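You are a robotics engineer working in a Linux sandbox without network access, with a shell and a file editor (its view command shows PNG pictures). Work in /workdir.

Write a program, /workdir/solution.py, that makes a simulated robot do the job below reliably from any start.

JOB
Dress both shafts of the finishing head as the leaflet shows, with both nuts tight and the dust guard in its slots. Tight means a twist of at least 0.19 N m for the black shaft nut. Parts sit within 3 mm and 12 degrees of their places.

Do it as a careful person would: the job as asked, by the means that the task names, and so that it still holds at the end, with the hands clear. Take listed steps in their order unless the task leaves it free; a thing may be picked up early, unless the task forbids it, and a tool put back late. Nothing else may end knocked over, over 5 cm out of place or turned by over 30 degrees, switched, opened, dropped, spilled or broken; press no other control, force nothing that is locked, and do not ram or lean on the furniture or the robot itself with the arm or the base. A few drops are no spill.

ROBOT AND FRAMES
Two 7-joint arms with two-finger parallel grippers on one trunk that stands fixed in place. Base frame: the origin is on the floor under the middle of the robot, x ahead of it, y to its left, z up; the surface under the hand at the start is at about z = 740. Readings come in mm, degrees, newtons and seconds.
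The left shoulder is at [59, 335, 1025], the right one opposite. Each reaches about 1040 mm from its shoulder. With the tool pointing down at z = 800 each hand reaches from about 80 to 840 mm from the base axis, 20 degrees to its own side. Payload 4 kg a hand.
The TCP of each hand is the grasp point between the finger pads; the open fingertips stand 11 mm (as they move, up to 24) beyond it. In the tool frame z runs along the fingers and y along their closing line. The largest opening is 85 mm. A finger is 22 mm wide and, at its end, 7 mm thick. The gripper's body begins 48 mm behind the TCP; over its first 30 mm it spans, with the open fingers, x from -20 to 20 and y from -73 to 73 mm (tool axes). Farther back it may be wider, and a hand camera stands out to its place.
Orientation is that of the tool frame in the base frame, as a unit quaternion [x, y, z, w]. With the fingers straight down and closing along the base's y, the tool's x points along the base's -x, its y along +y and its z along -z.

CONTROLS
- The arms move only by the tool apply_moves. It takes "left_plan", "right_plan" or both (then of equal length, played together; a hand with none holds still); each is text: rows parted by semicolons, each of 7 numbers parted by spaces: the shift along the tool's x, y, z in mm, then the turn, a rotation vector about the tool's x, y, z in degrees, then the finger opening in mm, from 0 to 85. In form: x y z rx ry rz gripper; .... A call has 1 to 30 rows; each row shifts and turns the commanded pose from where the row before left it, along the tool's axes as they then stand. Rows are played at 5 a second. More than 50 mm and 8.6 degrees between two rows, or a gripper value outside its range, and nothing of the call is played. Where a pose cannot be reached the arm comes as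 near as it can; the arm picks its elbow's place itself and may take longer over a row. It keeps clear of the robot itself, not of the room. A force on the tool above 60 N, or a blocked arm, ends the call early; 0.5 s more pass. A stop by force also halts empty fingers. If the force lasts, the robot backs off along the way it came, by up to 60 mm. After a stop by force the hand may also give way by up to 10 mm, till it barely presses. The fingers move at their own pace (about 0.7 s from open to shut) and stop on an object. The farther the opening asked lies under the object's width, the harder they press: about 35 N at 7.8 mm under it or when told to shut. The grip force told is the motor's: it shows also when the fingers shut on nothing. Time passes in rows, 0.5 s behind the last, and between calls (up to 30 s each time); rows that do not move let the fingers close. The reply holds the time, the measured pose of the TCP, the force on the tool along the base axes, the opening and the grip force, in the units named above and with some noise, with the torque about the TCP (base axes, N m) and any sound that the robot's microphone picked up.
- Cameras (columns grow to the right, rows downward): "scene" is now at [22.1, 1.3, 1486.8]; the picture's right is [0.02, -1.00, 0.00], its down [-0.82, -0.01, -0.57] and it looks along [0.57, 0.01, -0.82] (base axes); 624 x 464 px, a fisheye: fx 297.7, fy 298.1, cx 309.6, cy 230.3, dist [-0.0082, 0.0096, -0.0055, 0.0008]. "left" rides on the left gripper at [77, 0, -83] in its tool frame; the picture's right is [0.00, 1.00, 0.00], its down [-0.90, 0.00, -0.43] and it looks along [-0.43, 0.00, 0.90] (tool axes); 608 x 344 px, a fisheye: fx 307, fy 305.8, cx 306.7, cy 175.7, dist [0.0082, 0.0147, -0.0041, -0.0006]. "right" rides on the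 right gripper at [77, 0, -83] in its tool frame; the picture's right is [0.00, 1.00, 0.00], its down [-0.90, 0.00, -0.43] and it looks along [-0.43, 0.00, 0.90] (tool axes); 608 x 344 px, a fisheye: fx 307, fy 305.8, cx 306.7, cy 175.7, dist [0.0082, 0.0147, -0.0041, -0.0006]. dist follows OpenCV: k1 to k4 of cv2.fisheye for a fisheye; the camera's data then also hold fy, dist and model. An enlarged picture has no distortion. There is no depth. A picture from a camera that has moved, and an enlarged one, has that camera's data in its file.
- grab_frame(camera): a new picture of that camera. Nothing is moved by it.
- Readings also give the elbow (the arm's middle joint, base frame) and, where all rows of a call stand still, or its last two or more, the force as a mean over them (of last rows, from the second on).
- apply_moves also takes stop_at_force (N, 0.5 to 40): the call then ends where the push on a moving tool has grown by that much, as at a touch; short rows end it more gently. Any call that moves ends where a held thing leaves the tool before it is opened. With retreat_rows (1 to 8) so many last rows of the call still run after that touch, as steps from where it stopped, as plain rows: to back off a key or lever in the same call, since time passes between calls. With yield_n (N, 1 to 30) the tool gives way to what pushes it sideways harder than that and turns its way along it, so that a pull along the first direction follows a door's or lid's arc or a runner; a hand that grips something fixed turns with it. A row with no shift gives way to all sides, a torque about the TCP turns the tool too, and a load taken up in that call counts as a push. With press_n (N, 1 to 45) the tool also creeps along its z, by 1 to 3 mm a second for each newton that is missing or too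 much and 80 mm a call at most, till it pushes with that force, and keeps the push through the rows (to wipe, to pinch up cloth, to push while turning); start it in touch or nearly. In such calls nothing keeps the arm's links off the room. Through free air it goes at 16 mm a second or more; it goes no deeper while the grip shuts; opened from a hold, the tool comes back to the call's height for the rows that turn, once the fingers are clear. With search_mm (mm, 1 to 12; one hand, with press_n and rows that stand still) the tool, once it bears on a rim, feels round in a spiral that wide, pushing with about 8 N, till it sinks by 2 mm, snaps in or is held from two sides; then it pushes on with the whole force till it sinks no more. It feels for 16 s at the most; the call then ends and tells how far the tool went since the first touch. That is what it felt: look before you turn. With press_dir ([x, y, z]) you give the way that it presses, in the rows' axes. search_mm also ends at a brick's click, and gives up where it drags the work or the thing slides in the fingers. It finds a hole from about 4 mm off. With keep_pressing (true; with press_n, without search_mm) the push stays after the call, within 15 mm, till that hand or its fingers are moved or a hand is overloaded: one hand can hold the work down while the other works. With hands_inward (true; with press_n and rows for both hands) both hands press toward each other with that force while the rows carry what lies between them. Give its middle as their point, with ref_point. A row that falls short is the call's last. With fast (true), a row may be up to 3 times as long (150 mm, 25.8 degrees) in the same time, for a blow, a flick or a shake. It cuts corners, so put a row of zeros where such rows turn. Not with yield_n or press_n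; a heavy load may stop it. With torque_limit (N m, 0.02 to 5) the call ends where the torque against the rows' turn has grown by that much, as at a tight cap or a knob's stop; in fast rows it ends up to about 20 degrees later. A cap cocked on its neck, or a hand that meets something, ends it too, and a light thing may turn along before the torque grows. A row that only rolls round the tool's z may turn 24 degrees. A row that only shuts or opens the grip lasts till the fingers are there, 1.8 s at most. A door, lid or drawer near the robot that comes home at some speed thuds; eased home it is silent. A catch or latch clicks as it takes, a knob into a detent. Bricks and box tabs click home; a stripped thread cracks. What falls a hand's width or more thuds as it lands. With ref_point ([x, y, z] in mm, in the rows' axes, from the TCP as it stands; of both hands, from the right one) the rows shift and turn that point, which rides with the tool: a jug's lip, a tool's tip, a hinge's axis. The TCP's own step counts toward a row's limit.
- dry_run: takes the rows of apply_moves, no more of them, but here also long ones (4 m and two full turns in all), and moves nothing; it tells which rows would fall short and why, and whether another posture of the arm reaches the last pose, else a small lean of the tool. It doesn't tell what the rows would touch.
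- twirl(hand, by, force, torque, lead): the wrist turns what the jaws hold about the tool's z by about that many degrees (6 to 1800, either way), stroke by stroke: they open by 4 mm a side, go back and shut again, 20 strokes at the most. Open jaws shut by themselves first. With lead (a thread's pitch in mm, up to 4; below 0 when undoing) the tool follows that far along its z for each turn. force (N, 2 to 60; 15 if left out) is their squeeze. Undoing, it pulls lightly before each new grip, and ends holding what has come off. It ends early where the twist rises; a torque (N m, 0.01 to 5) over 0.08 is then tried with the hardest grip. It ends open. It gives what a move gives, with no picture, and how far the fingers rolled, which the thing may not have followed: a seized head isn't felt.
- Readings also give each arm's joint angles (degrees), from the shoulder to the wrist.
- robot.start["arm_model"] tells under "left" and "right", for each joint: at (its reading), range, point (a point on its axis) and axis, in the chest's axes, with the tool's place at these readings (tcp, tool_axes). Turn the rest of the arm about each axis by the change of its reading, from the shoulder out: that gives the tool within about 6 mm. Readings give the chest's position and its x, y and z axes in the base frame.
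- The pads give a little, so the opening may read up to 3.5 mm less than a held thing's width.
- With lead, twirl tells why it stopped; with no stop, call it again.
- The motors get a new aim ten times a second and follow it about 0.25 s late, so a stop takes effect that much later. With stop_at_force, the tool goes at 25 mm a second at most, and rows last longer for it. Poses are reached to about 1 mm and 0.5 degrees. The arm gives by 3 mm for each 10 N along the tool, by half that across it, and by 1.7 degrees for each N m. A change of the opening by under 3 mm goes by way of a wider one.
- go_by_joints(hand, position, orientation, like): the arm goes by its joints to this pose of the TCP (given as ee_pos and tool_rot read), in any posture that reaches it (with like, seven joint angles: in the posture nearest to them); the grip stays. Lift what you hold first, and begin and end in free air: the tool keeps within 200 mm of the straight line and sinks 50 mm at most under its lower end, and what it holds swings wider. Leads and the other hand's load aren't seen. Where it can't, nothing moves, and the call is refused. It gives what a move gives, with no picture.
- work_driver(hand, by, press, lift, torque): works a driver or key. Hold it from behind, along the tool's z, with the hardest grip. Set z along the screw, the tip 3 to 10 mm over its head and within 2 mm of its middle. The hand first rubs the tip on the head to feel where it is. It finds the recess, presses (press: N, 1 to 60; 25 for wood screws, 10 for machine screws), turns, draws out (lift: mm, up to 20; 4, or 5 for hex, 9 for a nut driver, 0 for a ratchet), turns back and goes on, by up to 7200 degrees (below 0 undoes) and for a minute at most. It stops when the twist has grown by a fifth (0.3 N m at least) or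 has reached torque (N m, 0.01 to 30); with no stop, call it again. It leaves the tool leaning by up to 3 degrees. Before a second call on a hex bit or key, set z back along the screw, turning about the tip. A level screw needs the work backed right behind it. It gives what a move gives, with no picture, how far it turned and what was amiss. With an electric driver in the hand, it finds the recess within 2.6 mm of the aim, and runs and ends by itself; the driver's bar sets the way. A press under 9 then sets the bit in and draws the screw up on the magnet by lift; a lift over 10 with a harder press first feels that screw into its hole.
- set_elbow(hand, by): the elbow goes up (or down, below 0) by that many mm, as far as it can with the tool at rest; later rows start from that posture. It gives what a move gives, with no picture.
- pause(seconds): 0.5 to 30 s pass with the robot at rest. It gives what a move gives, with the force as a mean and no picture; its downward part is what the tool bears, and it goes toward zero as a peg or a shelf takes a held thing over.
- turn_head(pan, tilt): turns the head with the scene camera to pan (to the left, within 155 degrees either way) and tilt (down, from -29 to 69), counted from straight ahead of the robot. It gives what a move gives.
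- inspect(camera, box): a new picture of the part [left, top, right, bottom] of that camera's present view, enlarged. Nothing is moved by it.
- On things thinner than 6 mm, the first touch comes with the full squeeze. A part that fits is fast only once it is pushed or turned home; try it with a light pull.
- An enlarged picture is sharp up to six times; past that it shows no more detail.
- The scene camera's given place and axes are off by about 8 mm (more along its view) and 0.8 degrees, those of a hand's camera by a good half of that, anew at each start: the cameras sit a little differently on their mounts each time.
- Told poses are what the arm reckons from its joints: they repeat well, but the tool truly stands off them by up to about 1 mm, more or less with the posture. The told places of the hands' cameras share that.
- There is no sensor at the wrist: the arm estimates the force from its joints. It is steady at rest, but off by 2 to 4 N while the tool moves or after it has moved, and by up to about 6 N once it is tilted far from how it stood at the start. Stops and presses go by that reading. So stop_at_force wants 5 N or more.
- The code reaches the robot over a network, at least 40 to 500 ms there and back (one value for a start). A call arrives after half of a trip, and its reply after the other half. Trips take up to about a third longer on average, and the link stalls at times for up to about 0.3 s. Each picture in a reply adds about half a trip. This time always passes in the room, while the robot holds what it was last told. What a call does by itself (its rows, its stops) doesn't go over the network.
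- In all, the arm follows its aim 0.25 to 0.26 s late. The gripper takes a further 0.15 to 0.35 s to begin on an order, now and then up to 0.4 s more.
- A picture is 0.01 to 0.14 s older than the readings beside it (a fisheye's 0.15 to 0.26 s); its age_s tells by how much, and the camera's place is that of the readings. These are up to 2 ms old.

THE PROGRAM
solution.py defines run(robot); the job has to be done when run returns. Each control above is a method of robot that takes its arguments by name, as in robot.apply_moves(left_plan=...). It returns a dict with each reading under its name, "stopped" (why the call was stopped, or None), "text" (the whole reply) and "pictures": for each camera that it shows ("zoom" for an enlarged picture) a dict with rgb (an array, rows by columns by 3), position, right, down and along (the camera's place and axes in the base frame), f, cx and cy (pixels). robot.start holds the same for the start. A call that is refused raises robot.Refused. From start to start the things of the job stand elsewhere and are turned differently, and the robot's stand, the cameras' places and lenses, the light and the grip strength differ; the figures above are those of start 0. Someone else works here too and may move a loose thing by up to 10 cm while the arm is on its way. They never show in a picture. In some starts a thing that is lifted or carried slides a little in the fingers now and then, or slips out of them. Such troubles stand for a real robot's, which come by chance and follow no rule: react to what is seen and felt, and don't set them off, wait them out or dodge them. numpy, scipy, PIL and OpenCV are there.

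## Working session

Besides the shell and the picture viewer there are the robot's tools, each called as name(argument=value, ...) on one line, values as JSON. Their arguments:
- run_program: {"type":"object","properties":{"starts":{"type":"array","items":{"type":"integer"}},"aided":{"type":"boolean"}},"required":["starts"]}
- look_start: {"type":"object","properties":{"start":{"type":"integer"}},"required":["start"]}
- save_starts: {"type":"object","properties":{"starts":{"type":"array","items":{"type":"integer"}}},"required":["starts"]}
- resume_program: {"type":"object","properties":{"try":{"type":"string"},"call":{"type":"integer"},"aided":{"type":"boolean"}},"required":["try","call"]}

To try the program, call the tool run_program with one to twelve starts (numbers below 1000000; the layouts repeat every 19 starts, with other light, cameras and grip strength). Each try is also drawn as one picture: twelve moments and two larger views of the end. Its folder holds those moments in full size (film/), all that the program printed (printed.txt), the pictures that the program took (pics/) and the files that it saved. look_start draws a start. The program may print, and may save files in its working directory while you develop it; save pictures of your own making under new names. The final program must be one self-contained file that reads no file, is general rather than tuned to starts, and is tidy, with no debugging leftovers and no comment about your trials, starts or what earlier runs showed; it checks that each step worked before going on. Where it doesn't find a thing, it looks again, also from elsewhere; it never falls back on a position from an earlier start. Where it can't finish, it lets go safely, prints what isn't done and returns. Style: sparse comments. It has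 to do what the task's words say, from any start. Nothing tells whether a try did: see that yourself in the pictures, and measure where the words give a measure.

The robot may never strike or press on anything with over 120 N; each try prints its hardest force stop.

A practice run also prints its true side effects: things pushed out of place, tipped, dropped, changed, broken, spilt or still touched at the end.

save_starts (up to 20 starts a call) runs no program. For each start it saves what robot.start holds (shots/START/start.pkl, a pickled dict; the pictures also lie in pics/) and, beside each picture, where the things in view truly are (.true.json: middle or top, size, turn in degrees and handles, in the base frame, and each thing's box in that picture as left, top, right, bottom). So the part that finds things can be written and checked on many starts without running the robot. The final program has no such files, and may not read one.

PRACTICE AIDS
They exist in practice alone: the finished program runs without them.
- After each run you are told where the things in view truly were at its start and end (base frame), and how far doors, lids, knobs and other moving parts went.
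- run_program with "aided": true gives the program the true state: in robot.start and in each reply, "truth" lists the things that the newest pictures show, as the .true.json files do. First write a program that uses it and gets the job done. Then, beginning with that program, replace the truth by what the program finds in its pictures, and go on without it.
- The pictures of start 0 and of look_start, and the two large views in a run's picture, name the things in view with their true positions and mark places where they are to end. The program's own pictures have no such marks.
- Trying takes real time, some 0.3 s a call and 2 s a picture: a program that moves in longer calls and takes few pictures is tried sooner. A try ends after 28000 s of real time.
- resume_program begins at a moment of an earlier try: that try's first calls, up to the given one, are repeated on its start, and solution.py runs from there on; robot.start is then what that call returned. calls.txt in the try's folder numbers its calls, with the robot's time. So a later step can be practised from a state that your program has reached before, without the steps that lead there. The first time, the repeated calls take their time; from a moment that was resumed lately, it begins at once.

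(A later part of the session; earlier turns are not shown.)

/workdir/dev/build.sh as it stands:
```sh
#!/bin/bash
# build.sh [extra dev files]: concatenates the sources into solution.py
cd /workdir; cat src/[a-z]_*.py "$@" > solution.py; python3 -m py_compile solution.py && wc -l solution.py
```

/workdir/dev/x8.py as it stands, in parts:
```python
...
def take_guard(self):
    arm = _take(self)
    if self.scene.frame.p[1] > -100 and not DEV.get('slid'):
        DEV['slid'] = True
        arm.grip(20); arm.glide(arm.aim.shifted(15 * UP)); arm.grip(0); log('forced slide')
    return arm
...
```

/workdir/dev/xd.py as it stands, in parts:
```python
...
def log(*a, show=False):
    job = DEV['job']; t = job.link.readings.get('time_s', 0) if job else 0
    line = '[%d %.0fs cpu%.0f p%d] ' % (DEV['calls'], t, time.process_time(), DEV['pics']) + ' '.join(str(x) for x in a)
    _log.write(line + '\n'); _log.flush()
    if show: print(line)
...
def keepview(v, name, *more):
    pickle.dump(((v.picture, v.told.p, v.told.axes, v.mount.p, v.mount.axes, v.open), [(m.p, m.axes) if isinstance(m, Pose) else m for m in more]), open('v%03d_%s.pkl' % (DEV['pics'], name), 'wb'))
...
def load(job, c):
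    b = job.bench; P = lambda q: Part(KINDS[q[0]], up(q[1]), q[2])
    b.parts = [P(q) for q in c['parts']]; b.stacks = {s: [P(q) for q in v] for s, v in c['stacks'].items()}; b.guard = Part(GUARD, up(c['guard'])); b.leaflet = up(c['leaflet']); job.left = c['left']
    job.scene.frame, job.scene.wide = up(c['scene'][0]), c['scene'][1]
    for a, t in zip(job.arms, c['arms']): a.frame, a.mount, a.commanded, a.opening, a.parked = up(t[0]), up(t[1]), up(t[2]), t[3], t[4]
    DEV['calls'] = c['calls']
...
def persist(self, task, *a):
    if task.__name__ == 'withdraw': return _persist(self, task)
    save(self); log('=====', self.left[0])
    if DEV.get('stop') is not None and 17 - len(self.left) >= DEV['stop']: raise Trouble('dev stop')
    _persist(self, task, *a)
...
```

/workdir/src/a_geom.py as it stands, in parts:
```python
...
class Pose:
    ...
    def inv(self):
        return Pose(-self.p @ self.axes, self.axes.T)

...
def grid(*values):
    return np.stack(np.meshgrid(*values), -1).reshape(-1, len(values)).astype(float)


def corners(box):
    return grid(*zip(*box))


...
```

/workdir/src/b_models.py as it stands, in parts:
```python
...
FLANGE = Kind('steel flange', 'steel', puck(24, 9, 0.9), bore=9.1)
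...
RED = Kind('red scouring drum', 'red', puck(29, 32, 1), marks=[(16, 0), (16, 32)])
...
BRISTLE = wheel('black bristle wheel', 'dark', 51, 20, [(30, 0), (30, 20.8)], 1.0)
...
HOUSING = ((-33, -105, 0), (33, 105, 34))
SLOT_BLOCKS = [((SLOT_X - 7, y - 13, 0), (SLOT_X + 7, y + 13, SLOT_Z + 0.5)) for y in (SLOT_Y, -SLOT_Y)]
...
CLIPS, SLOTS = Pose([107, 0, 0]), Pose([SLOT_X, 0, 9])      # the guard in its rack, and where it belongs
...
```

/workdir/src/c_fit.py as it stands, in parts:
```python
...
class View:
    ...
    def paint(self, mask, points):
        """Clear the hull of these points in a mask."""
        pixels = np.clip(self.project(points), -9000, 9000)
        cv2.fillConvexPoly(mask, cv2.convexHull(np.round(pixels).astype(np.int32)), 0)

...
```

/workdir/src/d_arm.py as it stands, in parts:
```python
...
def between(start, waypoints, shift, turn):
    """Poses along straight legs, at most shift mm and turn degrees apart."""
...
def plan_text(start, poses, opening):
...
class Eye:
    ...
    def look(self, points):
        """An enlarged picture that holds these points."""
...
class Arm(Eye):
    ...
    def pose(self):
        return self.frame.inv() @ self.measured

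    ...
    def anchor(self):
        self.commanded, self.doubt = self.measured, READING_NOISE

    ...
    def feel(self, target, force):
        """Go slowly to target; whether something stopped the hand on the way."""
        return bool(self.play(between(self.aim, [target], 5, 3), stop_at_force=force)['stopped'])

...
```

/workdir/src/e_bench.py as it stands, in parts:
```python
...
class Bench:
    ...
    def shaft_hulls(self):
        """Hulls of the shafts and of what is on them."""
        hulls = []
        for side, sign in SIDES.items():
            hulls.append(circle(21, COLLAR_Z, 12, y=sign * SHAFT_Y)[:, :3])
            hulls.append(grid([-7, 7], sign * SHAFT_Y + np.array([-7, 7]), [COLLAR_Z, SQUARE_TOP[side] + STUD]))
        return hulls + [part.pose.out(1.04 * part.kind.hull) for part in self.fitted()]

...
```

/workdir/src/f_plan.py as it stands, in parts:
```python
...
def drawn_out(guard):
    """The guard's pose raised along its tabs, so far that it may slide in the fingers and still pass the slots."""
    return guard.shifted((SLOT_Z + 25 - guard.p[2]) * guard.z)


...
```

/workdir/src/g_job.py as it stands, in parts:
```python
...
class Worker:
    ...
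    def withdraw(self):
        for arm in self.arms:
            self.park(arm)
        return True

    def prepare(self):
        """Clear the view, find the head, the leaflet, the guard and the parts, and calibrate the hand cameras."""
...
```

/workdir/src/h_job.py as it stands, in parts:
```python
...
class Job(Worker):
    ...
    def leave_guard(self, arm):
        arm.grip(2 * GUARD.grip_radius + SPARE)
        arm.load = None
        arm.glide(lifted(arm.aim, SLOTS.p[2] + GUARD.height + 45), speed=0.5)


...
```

```bash
cd /workdir; cat > dev/x9.py <<'EOF'

def work(self):
    self.prepare()
    for side, kind in [('right', FLANGE), ('right', BRISTLE), ('left', RED)]:
        self.persist(self.fit, kind, side)
    self.left = self.left[-1:]
    key = (round(self.scene.frame.p[0] / 50 - 0.3), round(self.scene.frame.p[1] / 50 - 0.4))
    row = {(12, -2): 0, (12, 0): 1, (12, -1): 2, (10, -1): 4, (9, -2): 5, (12, -3): 6, (11, -1): 7, (10, -2): 10}.get(key, 3)
    self.withdraw(); arm = self.take_guard()
    arm.feel(drawn_out(arm.aim @ arm.load.held) @ arm.load.held.inv(), 12)
    a, b = arm.aim, drawn_out(SLOTS) @ arm.load.held.inv()
    poses = between(a, [b], 5, 3)
    poses = [a] * 3 + poses + [b] * 3
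    text = plan_text(arm.commanded, [arm.frame @ p for p in poses], 0).split(';')
    text = [t if i < row else t.rsplit(' ', 1)[0] + ' 7' for i, t in enumerate(text)]
    self.link('apply_moves', **{arm.name + '_plan': ';'.join(text)}); arm.anchor(); log('DROP', key, row, arm.pose.p, show=True)
    self.leave_guard(arm); self.withdraw()
    view = self.scene.look(grid([0, 250], [-200, 200], [0, 120]))
    for hull in self.bench.shaft_hulls() + [corners(box) for box in (HOUSING, *SLOT_BLOCKS)]: view.paint(view.open, hull)
    keepview(view, 'fall', None, CLIPS)
Job.work = work
EOF
bash dev/build.sh dev/xd.py dev/x9.py
```

```text
2149 solution.py
```

run_program(starts=[0,1,2,3,5,6,7,9], aided=true)

```text
start 0: the program ran to its end; ended at 338 s after 177 calls; force stops 0; side effects: none; picture: runs/034_start0/film.png
truly, at the start (base frame, mm): steel flange middle [439.0, -102.0, 753.0], turned 57.0 degrees; red scouring drum middle [713.0, 184.0, 770.0], turned -106.0 degrees; orange spacer middle [697.0, -270.0, 760.0], turned -62.0 degrees; blue scouring drum middle [466.0, 289.0, 768.0], turned 10.0 degrees; orange spacer middle [593.0, -412.0, 760.0], turned 53.0 degrees; brass edge burnisher middle [602.0, 230.0, 763.0], turned -55.0 degrees; steel flange middle [437.0, 126.0, 752.0], turned 154.0 degrees; steel flange middle [596.0, 105.0, 758.0], turned -107.0 degrees; black bristle wheel middle [484.0, -451.0, 768.0], turned -146.0 degrees; orange spacer middle [691.0, -345.0, 760.0], turned 61.0 degrees; white cloth mop middle [814.0, -195.0, 755.0], turned 96.0 degrees; orange spacer middle [769.0, -398.0, 755.0], turned -95.0 degrees; green felt wheel middle [486.0, -288.0, 768.0], turned 73.0 degrees; steel flange middle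 [709.0, 102.0, 758.0], turned 31.0 degrees; yellow dust guard middle [722.0, -80.0, 806.0], turned -90.0 degrees; black shaft nut middle [522.0, 76.0, 762.0], turned -93.0 degrees
truly, at the end (base frame, mm): steel flange middle [439.0, -102.0, 753.0], turned 57.0 degrees; red scouring drum middle [615.0, -12.0, 810.0], turned -90.0 degrees; orange spacer middle [697.0, -270.0, 760.0], turned -62.0 degrees; blue scouring drum middle [466.0, 289.0, 767.0], turned 10.0 degrees; orange spacer middle [593.0, -412.0, 760.0], turned 53.0 degrees; brass edge burnisher middle [602.0, 230.0, 763.0], turned -55.0 degrees; steel flange middle [437.0, 126.0, 752.0], turned 154.0 degrees; steel flange middle [596.0, 105.0, 758.0], turned -107.0 degrees; black bristle wheel middle [616.0, -148.0, 819.0], turned -90.0 degrees; orange spacer middle [691.0, -345.0, 760.0], turned 61.0 degrees; white cloth mop middle [814.0, -195.0, 755.0], turned 96.0 degrees; orange spacer middle [769.0, -398.0, 755.0], turned -95.0 degrees; green felt wheel middle [486.0, -288.0, 768.0], turned 73.0 degrees; steel flange middle [616.0, -148.0, 798.0], turned -15.0 degrees; yellow dust guard middle [722.0, -82.0, 806.0], turned -90.0 degrees; black shaft nut middle [522.0, 76.0, 762.0], turned -93.0 degrees
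[171 328s cpu22 p33] DROP (12, -2) 0 [ 58.3   0.3 153.6]
Not done: the dust guard in its slots.
[177 337s cpu22 p34] end

start 1: the program ran to its end; ended at 351 s after 197 calls; force stops 0; side effects: none; picture: runs/034_start1/film.png
truly, at the start (base frame, mm): steel flange middle [485.0, 118.0, 758.0], turned 169.0 degrees; red scouring drum middle [717.0, 295.0, 770.0], turned 11.0 degrees; orange spacer middle [634.0, -360.0, 746.0], turned 2.0 degrees; blue scouring drum middle [439.0, 362.0, 765.0], turned 41.0 degrees; orange spacer middle [639.0, -146.0, 760.0], turned -52.0 degrees; brass edge burnisher middle [606.0, 301.0, 763.0], turned -106.0 degrees; steel flange middle [482.0, 217.0, 758.0], turned -107.0 degrees; steel flange middle [605.0, 204.0, 758.0], turned 136.0 degrees; black bristle wheel middle [767.0, -271.0, 768.0], turned -126.0 degrees; orange spacer middle [518.0, 48.0, 760.0], turned 163.0 degrees; white cloth mop middle [500.0, -367.0, 764.0], turned -24.0 degrees; orange spacer middle [807.0, -91.0, 746.0], turned 167.0 degrees; green felt wheel middle [506.0, -185.0, 768.0], turned 37.0 degrees; steel flange middle [706.0, 189.0, 758.0], turned 81.0 degrees; yellow dust guard middle [722.0, 20.0, 806.0], turned -90.0 degrees; black shaft nut middle [415.0, 47.0, 748.0], turned -76.0 degrees
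truly, at the end (base frame, mm): steel flange middle [485.0, 118.0, 758.0], turned 170.0 degrees; red scouring drum middle [615.0, 88.0, 810.0], turned -1.0 degrees; orange spacer middle [634.0, -360.0, 746.0], turned 2.0 degrees; blue scouring drum middle [439.0, 362.0, 765.0], turned 41.0 degrees; orange spacer middle [639.0, -146.0, 760.0], turned -52.0 degrees; brass edge burnisher middle [606.0, 301.0, 763.0], turned -106.0 degrees; steel flange middle [482.0, 217.0, 758.0], turned -107.0 degrees; steel flange middle [605.0, 204.0, 758.0], turned 136.0 degrees; black bristle wheel middle [615.0, -48.0, 819.0], turned -90.0 degrees; orange spacer middle [518.0, 48.0, 760.0], turned 163.0 degrees; white cloth mop middle [500.0, -367.0, 764.0], turned -24.0 degrees; orange spacer middle [807.0, -91.0, 746.0], turned 167.0 degrees; green felt wheel middle [506.0, -185.0, 768.0], turned 37.0 degrees; steel flange middle [615.0, -48.0, 798.0], turned 51.0 degrees; yellow dust guard middle [722.0, 22.0, 806.0], turned -90.0 degrees; black shaft nut middle [415.0, 47.0, 748.0], turned -76.0 degrees
[191 343s cpu50 p37] DROP (12, 0) 1 [ 59.5  -1.1 154.1]
Not done: the dust guard in its slots.
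[197 351s cpu50 p38] end

start 2: the program ran to its end; ended at 287 s after 171 calls; force stops 0; side effects: none; picture: runs/034_start2/film.png
truly, at the start (base frame, mm): steel flange middle [423.0, 64.0, 744.0], turned -41.0 degrees; red scouring drum middle [686.0, 303.0, 770.0], turned 103.0 degrees; orange spacer middle [515.0, -92.0, 760.0], turned 93.0 degrees; blue scouring drum middle [426.0, 251.0, 756.0], turned -13.0 degrees; orange spacer middle [632.0, -418.0, 746.0], turned -13.0 degrees; brass edge burnisher middle [603.0, 305.0, 763.0], turned 75.0 degrees; steel flange middle [508.0, 108.0, 758.0], turned -73.0 degrees; steel flange middle [524.0, 199.0, 758.0], turned -24.0 degrees; black bristle wheel middle [769.0, -320.0, 767.0], turned 76.0 degrees; orange spacer middle [589.0, -232.0, 760.0], turned 162.0 degrees; white cloth mop middle [510.0, -359.0, 769.0], turned -57.0 degrees; orange spacer middle [737.0, -195.0, 760.0], turned -70.0 degrees; green felt wheel middle [463.0, -197.0, 768.0], turned 176.0 degrees; steel flange middle [516.0, 10.0, 758.0], turned -135.0 degrees; yellow dust guard middle [722.0, -30.0, 806.0], turned -90.0 degrees; black shaft nut middle [442.0, -108.0, 752.0], turned -99.0 degrees
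truly, at the end (base frame, mm): steel flange middle [423.0, 64.0, 744.0], turned -41.0 degrees; red scouring drum middle [615.0, 38.0, 810.0], turned 90.0 degrees; orange spacer middle [515.0, -92.0, 760.0], turned 93.0 degrees; blue scouring drum middle [426.0, 251.0, 756.0], turned -13.0 degrees; orange spacer middle [632.0, -418.0, 746.0], turned -13.0 degrees; brass edge burnisher middle [603.0, 305.0, 763.0], turned 75.0 degrees; steel flange middle [615.0, -97.0, 798.0], turned -113.0 degrees; steel flange middle [524.0, 199.0, 758.0], turned -24.0 degrees; black bristle wheel middle [615.0, -98.0, 819.0], turned 91.0 degrees; orange spacer middle [589.0, -232.0, 760.0], turned 162.0 degrees; white cloth mop middle [510.0, -359.0, 769.0], turned -57.0 degrees; orange spacer middle [737.0, -195.0, 760.0], turned -70.0 degrees; green felt wheel middle [463.0, -197.0, 768.0], turned 176.0 degrees; steel flange middle [516.0, 10.0, 758.0], turned -135.0 degrees; yellow dust guard middle [722.0, -31.0, 806.0], turned -90.0 degrees; black shaft nut middle [442.0, -108.0, 752.0], turned -100.0 degrees
[165 279s cpu23 p33] DROP (12, -1) 2 [ 58.9   0.4 154.8]
Not done: the dust guard in its slots.
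[171 287s cpu23 p34] end

start 3: the program ran to its end; ended at 310 s after 182 calls; force stops 0; side effects: none; picture: runs/034_start3/film.png
truly, at the start (base frame, mm): steel flange middle [339.0, 34.0, 753.0], turned 121.0 degrees; red scouring drum middle [527.0, 301.0, 770.0], turned 55.0 degrees; orange spacer middle [417.0, 151.0, 760.0], turned 71.0 degrees; blue scouring drum middle [336.0, 296.0, 764.0], turned -49.0 degrees; orange spacer middle [512.0, -295.0, 760.0], turned 21.0 degrees; brass edge burnisher middle [509.0, 206.0, 763.0], turned -97.0 degrees; steel flange middle [339.0, 111.0, 753.0], turned -156.0 degrees; steel flange middle [503.0, 138.0, 758.0], turned -178.0 degrees; black bristle wheel middle [606.0, -326.0, 770.0], turned 1.0 degrees; orange spacer middle [460.0, -384.0, 760.0], turned 109.0 degrees; white cloth mop middle [350.0, -379.0, 768.0], turned -10.0 degrees; orange spacer middle [517.0, -418.0, 746.0], turned 110.0 degrees; green felt wheel middle [419.0, -249.0, 768.0], turned 136.0 degrees; steel flange middle [427.0, 256.0, 758.0], turned -121.0 degrees; yellow dust guard middle [622.0, -30.0, 806.0], turned -90.0 degrees; black shaft nut middle [332.0, 209.0, 748.0], turned 49.0 degrees
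truly, at the end (base frame, mm): steel flange middle [339.0, 34.0, 753.0], turned 121.0 degrees; red scouring drum middle [515.0, 39.0, 810.0], turned -90.0 degrees; orange spacer middle [417.0, 151.0, 760.0], turned 71.0 degrees; blue scouring drum middle [336.0, 296.0, 764.0], turned -49.0 degrees; orange spacer middle [512.0, -295.0, 760.0], turned 21.0 degrees; brass edge burnisher middle [509.0, 206.0, 763.0], turned -97.0 degrees; steel flange middle [339.0, 111.0, 753.0], turned -156.0 degrees; steel flange middle [515.0, -98.0, 798.0], turned -158.0 degrees; black bristle wheel middle [515.0, -98.0, 819.0], turned 91.0 degrees; orange spacer middle [460.0, -384.0, 760.0], turned 109.0 degrees; white cloth mop middle [350.0, -379.0, 768.0], turned -10.0 degrees; orange spacer middle [517.0, -418.0, 746.0], turned 110.0 degrees; green felt wheel middle [419.0, -249.0, 768.0], turned 136.0 degrees; steel flange middle [427.0, 256.0, 758.0], turned -121.0 degrees; yellow dust guard middle [607.0, -28.0, 806.0], turned -90.0 degrees; black shaft nut middle [332.0, 209.0, 748.0], turned 49.0 degrees
[176 302s cpu22 p33] DROP (10, -1) 4 [ 58.5   0.5 152. ]
Not done: the dust guard in its slots.
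[182 310s cpu22 p34] end

start 5: the program ran to its end; ended at 365 s after 202 calls; force stops 0; side effects: none; picture: runs/034_start5/film.png
truly, at the start (base frame, mm): steel flange middle [355.0, 40.0, 758.0], turned -90.0 degrees; red scouring drum middle [554.0, 256.0, 770.0], turned -97.0 degrees; orange spacer middle [471.0, -349.0, 760.0], turned 156.0 degrees; blue scouring drum middle [329.0, 232.0, 770.0], turned -42.0 degrees; orange spacer middle [382.0, -133.0, 760.0], turned -165.0 degrees; brass edge burnisher middle [457.0, 286.0, 761.0], turned 79.0 degrees; steel flange middle [295.0, 128.0, 754.0], turned -106.0 degrees; steel flange middle [350.0, -33.0, 758.0], turned 115.0 degrees; black bristle wheel middle [594.0, -354.0, 770.0], turned 175.0 degrees; orange spacer middle [291.0, -127.0, 753.0], turned -151.0 degrees; white cloth mop middle [339.0, -436.0, 769.0], turned 162.0 degrees; orange spacer middle [454.0, -470.0, 746.0], turned -75.0 degrees; green felt wheel middle [312.0, -295.0, 768.0], turned -87.0 degrees; steel flange middle [528.0, 144.0, 758.0], turned 76.0 degrees; yellow dust guard middle [572.0, -80.0, 806.0], turned -90.0 degrees; black shaft nut middle [277.0, -18.0, 748.0], turned 155.0 degrees
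truly, at the end (base frame, mm): steel flange middle [355.0, 40.0, 758.0], turned -90.0 degrees; red scouring drum middle [465.0, -12.0, 810.0], turned -180.0 degrees; orange spacer middle [471.0, -349.0, 760.0], turned 156.0 degrees; blue scouring drum middle [329.0, 232.0, 770.0], turned -42.0 degrees; orange spacer middle [382.0, -133.0, 760.0], turned -165.0 degrees; brass edge burnisher middle [457.0, 286.0, 761.0], turned 79.0 degrees; steel flange middle [295.0, 128.0, 754.0], turned -106.0 degrees; steel flange middle [350.0, -33.0, 758.0], turned 115.0 degrees; black bristle wheel middle [465.0, -148.0, 819.0], turned -90.0 degrees; orange spacer middle [291.0, -127.0, 753.0], turned -151.0 degrees; white cloth mop middle [339.0, -436.0, 769.0], turned 162.0 degrees; orange spacer middle [454.0, -470.0, 746.0], turned -75.0 degrees; green felt wheel middle [312.0, -295.0, 768.0], turned -87.0 degrees; steel flange middle [466.0, -148.0, 798.0], turned 86.0 degrees; yellow dust guard middle [602.0, -73.0, 762.0], turned -90.0 degrees; black shaft nut middle [277.0, -18.0, 748.0], turned 155.0 degrees
[60 100s cpu8 p17] TROUBLE the right arm finds no clear way
[88 151s cpu20 p24] TROUBLE the steel flange slipped out of the fingers
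[196 357s cpu35 p36] DROP (9, -2) 5 [ 58.3  -0.1 152.5]
Not done: the dust guard in its slots.
[202 365s cpu35 p37] end

start 6: the program ran to its end; ended at 361 s after 180 calls; force stops 0; side effects: none; picture: runs/034_start6/film.png
truly, at the start (base frame, mm): steel flange middle [421.0, 150.0, 744.0], turned -97.0 degrees; red scouring drum middle [707.0, 225.0, 770.0], turned -11.0 degrees; orange spacer middle [534.0, -322.0, 760.0], turned 135.0 degrees; blue scouring drum middle [500.0, -1.0, 770.0], turned -175.0 degrees; orange spacer middle [424.0, -391.0, 746.0], turned 92.0 degrees; brass edge burnisher middle [602.0, 180.0, 763.0], turned -55.0 degrees; steel flange middle [438.0, -176.0, 753.0], turned 28.0 degrees; steel flange middle [438.0, -89.0, 752.0], turned -40.0 degrees; black bristle wheel middle [683.0, -425.0, 770.0], turned -70.0 degrees; orange spacer middle [502.0, -389.0, 760.0], turned -135.0 degrees; white cloth mop middle [470.0, -500.0, 767.0], turned 37.0 degrees; orange spacer middle [797.0, -356.0, 746.0], turned 28.0 degrees; green felt wheel middle [450.0, -296.0, 767.0], turned 2.0 degrees; steel flange middle [709.0, 129.0, 758.0], turned 65.0 degrees; yellow dust guard middle [722.0, -130.0, 806.0], turned -90.0 degrees; black shaft nut middle [611.0, 69.0, 762.0], turned 109.0 degrees
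truly, at the end (base frame, mm): steel flange middle [421.0, 150.0, 744.0], turned -97.0 degrees; red scouring drum middle [615.0, -61.0, 810.0], turned 0.0 degrees; orange spacer middle [534.0, -322.0, 760.0], turned 135.0 degrees; blue scouring drum middle [500.0, -1.0, 770.0], turned -175.0 degrees; orange spacer middle [424.0, -391.0, 746.0], turned 92.0 degrees; brass edge burnisher middle [602.0, 180.0, 763.0], turned -55.0 degrees; steel flange middle [438.0, -176.0, 752.0], turned 28.0 degrees; steel flange middle [438.0, -89.0, 752.0], turned -40.0 degrees; black bristle wheel middle [615.0, -198.0, 819.0], turned -90.0 degrees; orange spacer middle [502.0, -389.0, 760.0], turned -135.0 degrees; white cloth mop middle [470.0, -501.0, 767.0], turned 37.0 degrees; orange spacer middle [797.0, -356.0, 746.0], turned 28.0 degrees; green felt wheel middle [450.0, -296.0, 767.0], turned 2.0 degrees; steel flange middle [615.0, -197.0, 798.0], turned 5.0 degrees; yellow dust guard middle [699.0, -129.0, 806.0], turned -90.0 degrees; black shaft nut middle [611.0, 69.0, 762.0], turned 109.0 degrees
[174 351s cpu24 p33] DROP (12, -3) 6 [ 59.   -0.4 153.7]
Not done: the dust guard in its slots.
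[180 360s cpu24 p34] end

start 7: the program ran to its end; ended at 303 s after 176 calls; force stops 0; side effects: none; picture: runs/034_start7/film.png
truly, at the start (base frame, mm): steel flange middle [470.0, 74.0, 758.0], turned 77.0 degrees; red scouring drum middle [642.0, 304.0, 770.0], turned 161.0 degrees; orange spacer middle [551.0, -224.0, 760.0], turned -180.0 degrees; blue scouring drum middle [391.0, 281.0, 766.0], turned 170.0 degrees; orange spacer middle [369.0, -150.0, 746.0], turned 152.0 degrees; brass edge burnisher middle [555.0, 306.0, 763.0], turned 25.0 degrees; steel flange middle [493.0, 169.0, 758.0], turned 66.0 degrees; steel flange middle [387.0, 156.0, 752.0], turned 173.0 degrees; black bristle wheel middle [639.0, -343.0, 770.0], turned 179.0 degrees; orange spacer middle [522.0, -397.0, 756.0], turned -20.0 degrees; white cloth mop middle [418.0, -397.0, 768.0], turned -166.0 degrees; orange spacer middle [699.0, -223.0, 760.0], turned -54.0 degrees; green felt wheel middle [460.0, -210.0, 768.0], turned -55.0 degrees; steel flange middle [681.0, 156.0, 758.0], turned -10.0 degrees; yellow dust guard middle [672.0, -30.0, 806.0], turned -90.0 degrees; black shaft nut middle [584.0, 193.0, 762.0], turned -122.0 degrees
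truly, at the end (base frame, mm): steel flange middle [470.0, 74.0, 758.0], turned 77.0 degrees; red scouring drum middle [565.0, 38.0, 810.0], turned 90.0 degrees; orange spacer middle [551.0, -224.0, 760.0], turned -180.0 degrees; blue scouring drum middle [391.0, 281.0, 766.0], turned 170.0 degrees; orange spacer middle [369.0, -150.0, 746.0], turned 152.0 degrees; brass edge burnisher middle [555.0, 306.0, 763.0], turned 25.0 degrees; steel flange middle [493.0, 169.0, 758.0], turned 66.0 degrees; steel flange middle [387.0, 156.0, 752.0], turned 173.0 degrees; black bristle wheel middle [565.0, -98.0, 819.0], turned -180.0 degrees; orange spacer middle [522.0, -397.0, 756.0], turned -20.0 degrees; white cloth mop middle [418.0, -397.0, 768.0], turned -166.0 degrees; orange spacer middle [699.0, -223.0, 760.0], turned -54.0 degrees; green felt wheel middle [460.0, -210.0, 768.0], turned -55.0 degrees; steel flange middle [565.0, -97.0, 798.0], turned -38.0 degrees; yellow dust guard middle [705.0, -32.0, 761.0], turned -90.0 degrees; black shaft nut middle [584.0, 193.0, 762.0], turned -122.0 degrees
[170 295s cpu25 p33] DROP (11, -1) 7 [ 58.8   0.1 155.3]
Not done: the dust guard in its slots.
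[176 303s cpu25 p34] end

start 9: the program ran to its end; ended at 313 s after 188 calls; force stops 0; side effects: none; picture: runs/034_start9/film.png
truly, at the start (base frame, mm): steel flange middle [471.0, 120.0, 758.0], turned 84.0 degrees; red scouring drum middle [626.0, 263.0, 770.0], turned 1.0 degrees; orange spacer middle [422.0, -24.0, 760.0], turned 177.0 degrees; blue scouring drum middle [332.0, 253.0, 764.0], turned -74.0 degrees; orange spacer middle [383.0, -77.0, 760.0], turned 89.0 degrees; brass edge burnisher middle [503.0, 205.0, 763.0], turned -108.0 degrees; steel flange middle [330.0, 6.0, 744.0], turned 115.0 degrees; steel flange middle [323.0, 176.0, 744.0], turned -170.0 degrees; black bristle wheel middle [683.0, -339.0, 765.0], turned -42.0 degrees; orange spacer middle [545.0, -265.0, 760.0], turned -90.0 degrees; white cloth mop middle [420.0, -422.0, 769.0], turned 68.0 degrees; orange spacer middle [700.0, -233.0, 746.0], turned 73.0 degrees; green felt wheel middle [410.0, -260.0, 768.0], turned -55.0 degrees; steel flange middle [602.0, 105.0, 758.0], turned -109.0 degrees; yellow dust guard middle [622.0, -80.0, 806.0], turned -90.0 degrees; black shaft nut middle [394.0, 125.0, 762.0], turned 147.0 degrees
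truly, at the end (base frame, mm): steel flange middle [471.0, 120.0, 758.0], turned 84.0 degrees; red scouring drum middle [515.0, -12.0, 810.0], turned 1.0 degrees; orange spacer middle [422.0, -24.0, 760.0], turned 177.0 degrees; blue scouring drum middle [331.0, 253.0, 764.0], turned -74.0 degrees; orange spacer middle [383.0, -77.0, 760.0], turned 89.0 degrees; brass edge burnisher middle [503.0, 205.0, 763.0], turned -108.0 degrees; steel flange middle [330.0, 6.0, 744.0], turned 115.0 degrees; steel flange middle [323.0, 176.0, 744.0], turned -170.0 degrees; black bristle wheel middle [515.0, -147.0, 819.0], turned -90.0 degrees; orange spacer middle [545.0, -265.0, 760.0], turned -90.0 degrees; white cloth mop middle [420.0, -422.0, 769.0], turned 68.0 degrees; orange spacer middle [700.0, -233.0, 746.0], turned 73.0 degrees; green felt wheel middle [410.0, -260.0, 768.0], turned -55.0 degrees; steel flange middle [515.0, -148.0, 798.0], turned -131.0 degrees; yellow dust guard middle [578.0, -78.0, 800.0], turned -85.0 degrees; black shaft nut middle [394.0, 125.0, 762.0], turned 147.0 degrees
[54 77s cpu3 p16] TROUBLE the right arm finds no clear way
[137 219s cpu17 p31] TROUBLE the red scouring drum is not where it was
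[182 305s cpu23 p39] DROP (10, -2) 10 [ 57.6   0.5 151.4]
Not done: the dust guard in its slots.
[188 313s cpu24 p40] end
```

```bash
cd /workdir && wc -l src/*.py && cat dev/build.sh && cat src/h_job.py
```

```text
  126 src/a_geom.py
  220 src/b_models.py
  229 src/c_fit.py
  316 src/d_arm.py
  283 src/e_bench.py
  337 src/f_plan.py
  192 src/g_job.py
  331 src/h_job.py
 2034 total
#!/bin/bash
# build.sh [extra dev files]: concatenates the sources into solution.py
cd /workdir; cat src/[a-z]_*.py "$@" > solution.py; python3 -m py_compile solution.py && wc -l solution.py


# ---------------------------------------------------------------- the job

TIGHT = 0.32                        # N m
SQUEEZE = 10                        # how far under a part's width the fingers are told to close


class Job(Worker):
    def __init__(self, robot):
        super().__init__(robot)
        self.left = [f'the {kind.name} on the {side} shaft' for step in STEPS for side, kind in zip(SIDES, step)]
        self.left.append('the dust guard in its slots')
        self.offered = False        # whether the part in turn has been brought to its place

    def work(self):
        self.prepare()
        for step in STEPS:
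            for side, kind in zip(SIDES, step):
                self.persist(self.fit, kind, side)
                self.left.pop(0)
        self.persist(self.fit_guard)
        self.left.pop(0)

    def persist(self, task, *arguments):
        """Try a task, beginning with free hands each time, till it reports that it is done."""
        troubles = []
        for arm in self.arms:
            arm.setbacks = 0
        for _ in range(16):
            try:
                self.free_hands()
                if task(*arguments):
                    return
            except Trouble as trouble:
                troubles.append(str(trouble))
                if troubles.count(troubles[-1]) > (2 if 'to be found' in troubles[-1] else 4):
                    raise
        raise Trouble('it took too many attempts')

    def fit(self, kind, side):
        """Make one move toward getting a part onto a shaft; whether it is now in its place."""
        seat = shaft(side, self.bench.seat(side))
        pose = self.inspect_shaft(kind, side) if self.offered else None
        if pose and kind is NUT:
            self.tighten(side, pose.p[2])
        elif pose is None or pose.p[2] > seat.p[2] + 3:
            self.offered = pose is not None
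            self.bring(self.bench.note(kind, pose, 1) if pose else self.choose(kind, side), side)
            return False
        self.bench.stacks[side].append(Part(kind, seat))
        self.offered = False
        return True

    def bring(self, part, side):
        plan = self.planner.plan(self.arms, [part], side)
        if plan is None:
            return self.drag(part, side)
        self.pick(plan)
        if plan.relay:
            self.set_down(plan.arm, side)
        else:
            self.offered = True
            self.thread(plan.arm, side)

    def choose(self, kind, side):
        """Find the handiest part of this kind, or one that was dropped, and look at it closely."""
        if not self.bench.loose(kind):
            self.search(kind)
        parts = [part for part in self.bench.loose(kind) if part.dropped] or self.bench.loose(kind)
        plan = self.planner.plan(self.arms, parts, side)
        part = plan.part if plan else parts[0]
        return self.examine(plan.arm if plan else self.nearest_arm(part.middle), part)

    def drag(self, part, side):
        plan = self.planner.drag(self.arms, part, side)
        if plan is None:
            raise Trouble(f'the {part.kind.name} cannot be gripped where it lies')
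        arm, arm.opening, way = plan
        self.travel(arm, [way])
        arm.glide(way[1].shifted(12 * UP), speed=0.6)
        arm.feel(way[1].shifted(-5 * UP), 5)
        arm.glide(arm.aim.shifted(1.5 * UP))
        for start, end in zip(way[1:3], way[2:4]):
            arm.feel(arm.aim.shifted(end.p - start.p), 12)
        arm.glide(arm.aim.shifted(60 * UP), speed=0.6)
        part.pose = part.pose.shifted(way[3].p - way[1].p)

    def pick(self, plan):
        arm, part, (above, near, grip) = plan.arm, plan.part, plan.approach
        width = 2 * part.kind.grip_radius
        arm.opening = min(85, width + SPARE)
        part.failed.append(grip)
        self.travel(arm, [plan.approach])
        arm.glide(near)
        if arm.feel(grip, 9) and arm.pose.gap(grip)[0] > 2.5:
            arm.glide(near, above)
            raise Trouble(f'the fingers met something on the way to the {part.kind.name}')
        arm.grip(width - SQUEEZE)
        if not arm.holds(width):
            arm.grip(width + SPARE)
            arm.glide(near, above)
            raise Trouble(f'the fingers missed the {part.kind.name}')
        self.bench.parts.remove(part)
        arm.load = plan.load
        arm.glide(near, speed=0.3)
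        arm.glide(above, speed=0.5)
        self.check_hold(arm, part.middle)

    def check_hold(self, arm, below=None):
        """Raise if the load has gone; it is then expected on the bench below."""
        kind = arm.load.kind
        if not arm.holds(2 * kind.grip_radius):
            below = arm.pose.p * [1, 1, 0] if below is None else below
            arm.load = None
            arm.grip(2 * kind.grip_radius + SPARE)
            self.bench.note(kind, Pose([*below[:2], 0]), 0.2).dropped = True
            raise Trouble(f'the {kind.name} slipped out of the fingers')

    def carry(self, arm, ways):
        """Bring the load to the start of one of these ways, so that the hand can follow the rest of it."""
        try:
            self.travel(arm, ([pose @ arm.load.held.inv() for pose in way] for way in ways))
        finally:
            self.check_hold(arm)

    def regard_load(self, arm):
        """See how the load sits in the fingers."""
        kind, expected = arm.load.kind, arm.pose @ arm.load.held
        view = arm.look_at(expected.out(kind.middle), kind.radius + 14)
        fit, pose = find_held(view, kind, expected)
        self.check_hold(arm)
        if fit < 0.4:
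            raise Trouble(f'the {kind.name} sits askew in the fingers')
        arm.load = Load(kind, arm.pose.inv() @ pose)

    def hover(self, arm, side):
        turns = range(0, 360, 10 if arm.load.kind.bore else 90)
        goals = self.planner.on_shaft(arm, arm.load, side, turns)
        self.carry(arm, ([lifted(goal, tip(side) + HOVER), goal] for _, goal in goals))

    def align(self, arm, side):
        """Set the load true to the shaft, just over its tip; returns the load's pose there."""
        self.regard_load(arm)
        kind, seen = arm.load.kind, arm.pose @ arm.load.held
        turn = bearing(seen.axes[:, 0] - np.cross(UP, seen.axes[:, 1]))
        start = shaft(side, tip(side) + 8) @ spin(turn if kind.bore else 90 * round(turn / 90))
        poses = [pose @ arm.load.held.inv() for pose in (lifted(start, tip(side) + HOVER), start)]
        if arm.follow(arm.joints, arm.aim, poses) is None:
            raise Trouble(f'the {kind.name} has turned too far in the fingers')
        arm.glide(*poses, speed=0.5)
        return start

    def thread(self, arm, side):
        """Slide the load down a shaft, a nut to the start of its thread, and let it go."""
        kind = arm.load.kind
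        self.hover(arm, side)
        for _ in range(4):
            low = self.planner.depth(arm.load, side, bearing(self.align(arm, side).axes[:, 0]))
            enough = low + 3.5 if kind is NUT else max(low + 1, min(low + 8, SQUARE_TOP[side] - 1.5))
            for force in (8, 12):
                if arm.level > low + 1.5 and arm.feel(arm.aim.shifted((low - arm.level) * UP), force):
                    if force < 12 and arm.level > enough:
                        arm.wiggle(7, 2.5)
            self.check_hold(arm)
            up = arm.aim.shifted((tip(side) + HOVER - arm.level) * UP)
            if arm.level < enough:
                arm.grip(2 * kind.grip_radius + SPARE)
                arm.load = None
                arm.glide(up, speed=0.7)
                return
            arm.glide(up, speed=0.4)
            arm.rest()
        raise Trouble(f'the {kind.name} does not go down the {side} shaft')

    def inspect_shaft(self, kind, side):
        """The pose of a part of this kind above a shaft's stack, or None."""
        seat, views = shaft(side, self.bench.seat(side)), []
        arm = self.nearest_arm(seat.p)
        arm.opening = 85
        for _ in range(3):
            distance = max(190, tip(side) - seat.p[2] + 130)
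            self.vantage(arm, seat.out(kind.middle), kind.radius / 2, distance, (28, 45), views)
            span = np.array([-1, 1]) * max(kind.radius, 40)
            views.append(arm.look(seat.out(grid(span, span, [0, 50 if not views else tip(side) - seat.p[2] + 40]))))
            fit, pose = find_on_shaft(views[-1], kind, seat, tip(side))
            if fit > 0.5:
                return pose
        return None

    def tighten(self, side, level):
        """Twirl the nut at this level down its stud till it is tight."""
        grip, seat = grip_pose(NUT, 0), shaft(side, self.bench.seat(side))
        ways = [[shaft(side, z) @ spin(turn) @ grip for z in (tip(side) + HOVER, level)] for turn in HEADINGS]
        arm = min(self.arms, key=lambda arm: min(arm.strain(way[0]) for way in ways) + 0.5 * arm.parked)
        arm.opening = 2 * NUT.radius + 18
        self.travel(arm, sorted(ways, key=lambda way: arm.strain(way[0])))
        try:
            for _ in range(8):
                arm.glide(shaft(side, level) @ spin(bearing(arm.aim.axes[:, 0])) @ grip, speed=0.4)
                tight = 'torque asked for' in arm.twirl(720, TIGHT)
                arm.grip(arm.opening)
                fit, pose = find_on_shaft(arm.look_at(seat.p + 14 * UP, 40), NUT, seat, tip(side))
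                if fit < 0.45:
                    break
                level = pose.p[2]
                if tight and level < seat.p[2] + 3.5:
                    return
                if tight:
                    arm.twirl(-180, 2 * TIGHT)
                    arm.grip(arm.opening)
        finally:
            arm.glide(lifted(arm.aim, tip(side) + HOVER + grip.p[2]))
        raise Trouble(f'the nut does not come tight on the {side} shaft')

    def set_down(self, arm, side):
        """Put the load on a free patch of the board."""
        kind = arm.load.kind
        self.carry(arm, ([goal.shifted(49 * UP), goal] for _, goal in self.planner.on_board(arm, arm.load, side)))
        arm.glide(arm.aim.shifted(-35 * UP), speed=0.6)
        arm.feel(arm.aim.shifted(-16 * UP), 7)
        self.bench.note(kind, arm.pose @ arm.load.held, 0.5)
        arm.grip(2 * kind.grip_radius + SPARE)
        arm.load = None
        arm.glide(arm.aim.shifted(60 * UP))

    def free_hands(self):
        """Put down what a hand still holds."""
        for arm in self.arms:
            if arm.load and arm.load.kind is GUARD:
                self.stand_guard(arm, self.bench.guard.pose)
                self.leave_guard(arm)
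            elif arm.load:
                self.set_down(arm, 'left' if arm.pose.p[1] > 0 else 'right')

    def finish(self):
        self.persist(self.withdraw)

    def see_guard(self, guess, slack, arm=None):
        """Find the guard in the scene camera, past the shafts and the hand that holds it."""
        view = self.scene.look(guess.out(GUARD.middle + 1.4 * (GUARD.hull - GUARD.middle)))
        for hull in self.bench.shaft_hulls() + [corners(box) for box in (HOUSING, *SLOT_BLOCKS)]:
            view.paint(view.open, hull)
        for *point, radius in hand_points(arm.opening) if arm else []:
            view.paint(view.open, arm.pose.out(point) + (radius + 5) * circle(1, 0, 8)[:, :3] @ view.camera.axes.T)
        return find_guard(view, guess, slack)

    def fit_guard(self):
        """Make one move toward getting the guard into its slots; whether it is now there."""
        self.withdraw()
        if self.offered and stands_at(self.see_guard(SLOTS, (0.5, 1, 5, 3, 1, 0.5)), SLOTS):
            return True
        self.offered = False
        for guess in (self.bench.guard.pose, CLIPS, SLOTS):
            if pose := self.see_guard(guess, (0.5, 10, 10, 3, 3, 0.5)):
                self.bench.guard.pose = pose
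                break
        else:
            raise Trouble('the dust guard is not to be seen')
        arm = self.take_guard()
        if not self.stand_guard(arm, SLOTS):
            raise Trouble('the dust guard does not go into its slots')
        self.leave_guard(arm)
        self.offered = True
        return False

    def take_guard(self):
        hand = hand_points(GUARD_OPENING)
        for _, (arm, load, way) in islice(self.planner.guard_plans(self.arms), 25):
            if any(self.planner.descents(arm, way, hand)):
                break
        else:
            raise Trouble('the dust guard is out of reach')
        arm.opening = GUARD_OPENING
        self.travel(arm, [way])
        if arm.feel(way[1], 7) and arm.pose.gap(way[1])[0] > 3:
            arm.glide(way[0])
            raise Trouble('the fingers met something on the way to the dust guard')
        arm.grip(0)
        arm.load, self.bench.guard.pose = load, way[1] @ load.held
        return arm

    def regard_guard(self, arm):
        """See how far the guard has slid or turned in the fingers."""
        if not arm.holds(2 * GUARD.grip_radius):
            self.leave_guard(arm)
            raise Trouble('the dust guard slipped out of the fingers')
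        if seen := self.see_guard(arm.pose @ arm.load.held, (0.3, 10, 30, 12, 0.2, 0.2), arm):
            arm.load = Load(GUARD, arm.pose.inv() @ seen)

    def stand_guard(self, arm, place):
        """Draw the held guard out and lower it with its tabs into the slots or the clips; whether they went home."""
        for _ in range(4):
            for over in (drawn_out(arm.aim @ arm.load.held), drawn_out(place)):
                for _ in range(3):
                    arm.feel(over @ arm.load.held.inv(), 12)
                    arm.rest()
                    self.regard_guard(arm)
                    if over.gap(arm.pose @ arm.load.held)[0] < 4:
                        break
            arm.glide(drawn_out(place) @ arm.load.held.inv(), speed=0.3)
            home = place.shifted(-2 * place.z) @ arm.load.held.inv()
            if arm.feel(home, 6) and arm.level > place.p[2] + 3 and arm.holds(2 * GUARD.grip_radius):
                arm.wiggle(8, 3)
                arm.feel(home, 6)
            self.regard_guard(arm)
            if stands_at(arm.pose @ arm.load.held, place):
                self.bench.guard.pose = place
                return True
        return False

    def leave_guard(self, arm):
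        arm.grip(2 * GUARD.grip_radius + SPARE)
        arm.load = None
        arm.glide(lifted(arm.aim, SLOTS.p[2] + GUARD.height + 45), speed=0.5)


def stands_at(guard, place):
    """Whether the guard is seen in the plane and at the height of this place."""
    tabs = grid([0], [-SLOT_Y, SLOT_Y], [0])
    return guard is not None and abs(guard.out(tabs) - place.out(tabs))[:, ::2].max() < 3


def run(robot):
    job = Job(robot)
    for stage in (job.work, job.finish):
        try:
            stage()
        except Trouble as trouble:
            print(f'Stopped because {trouble}.')
    print('Not done: ' + '; '.join(job.left) + '.' if job.left else 'The finishing head is dressed.')
```

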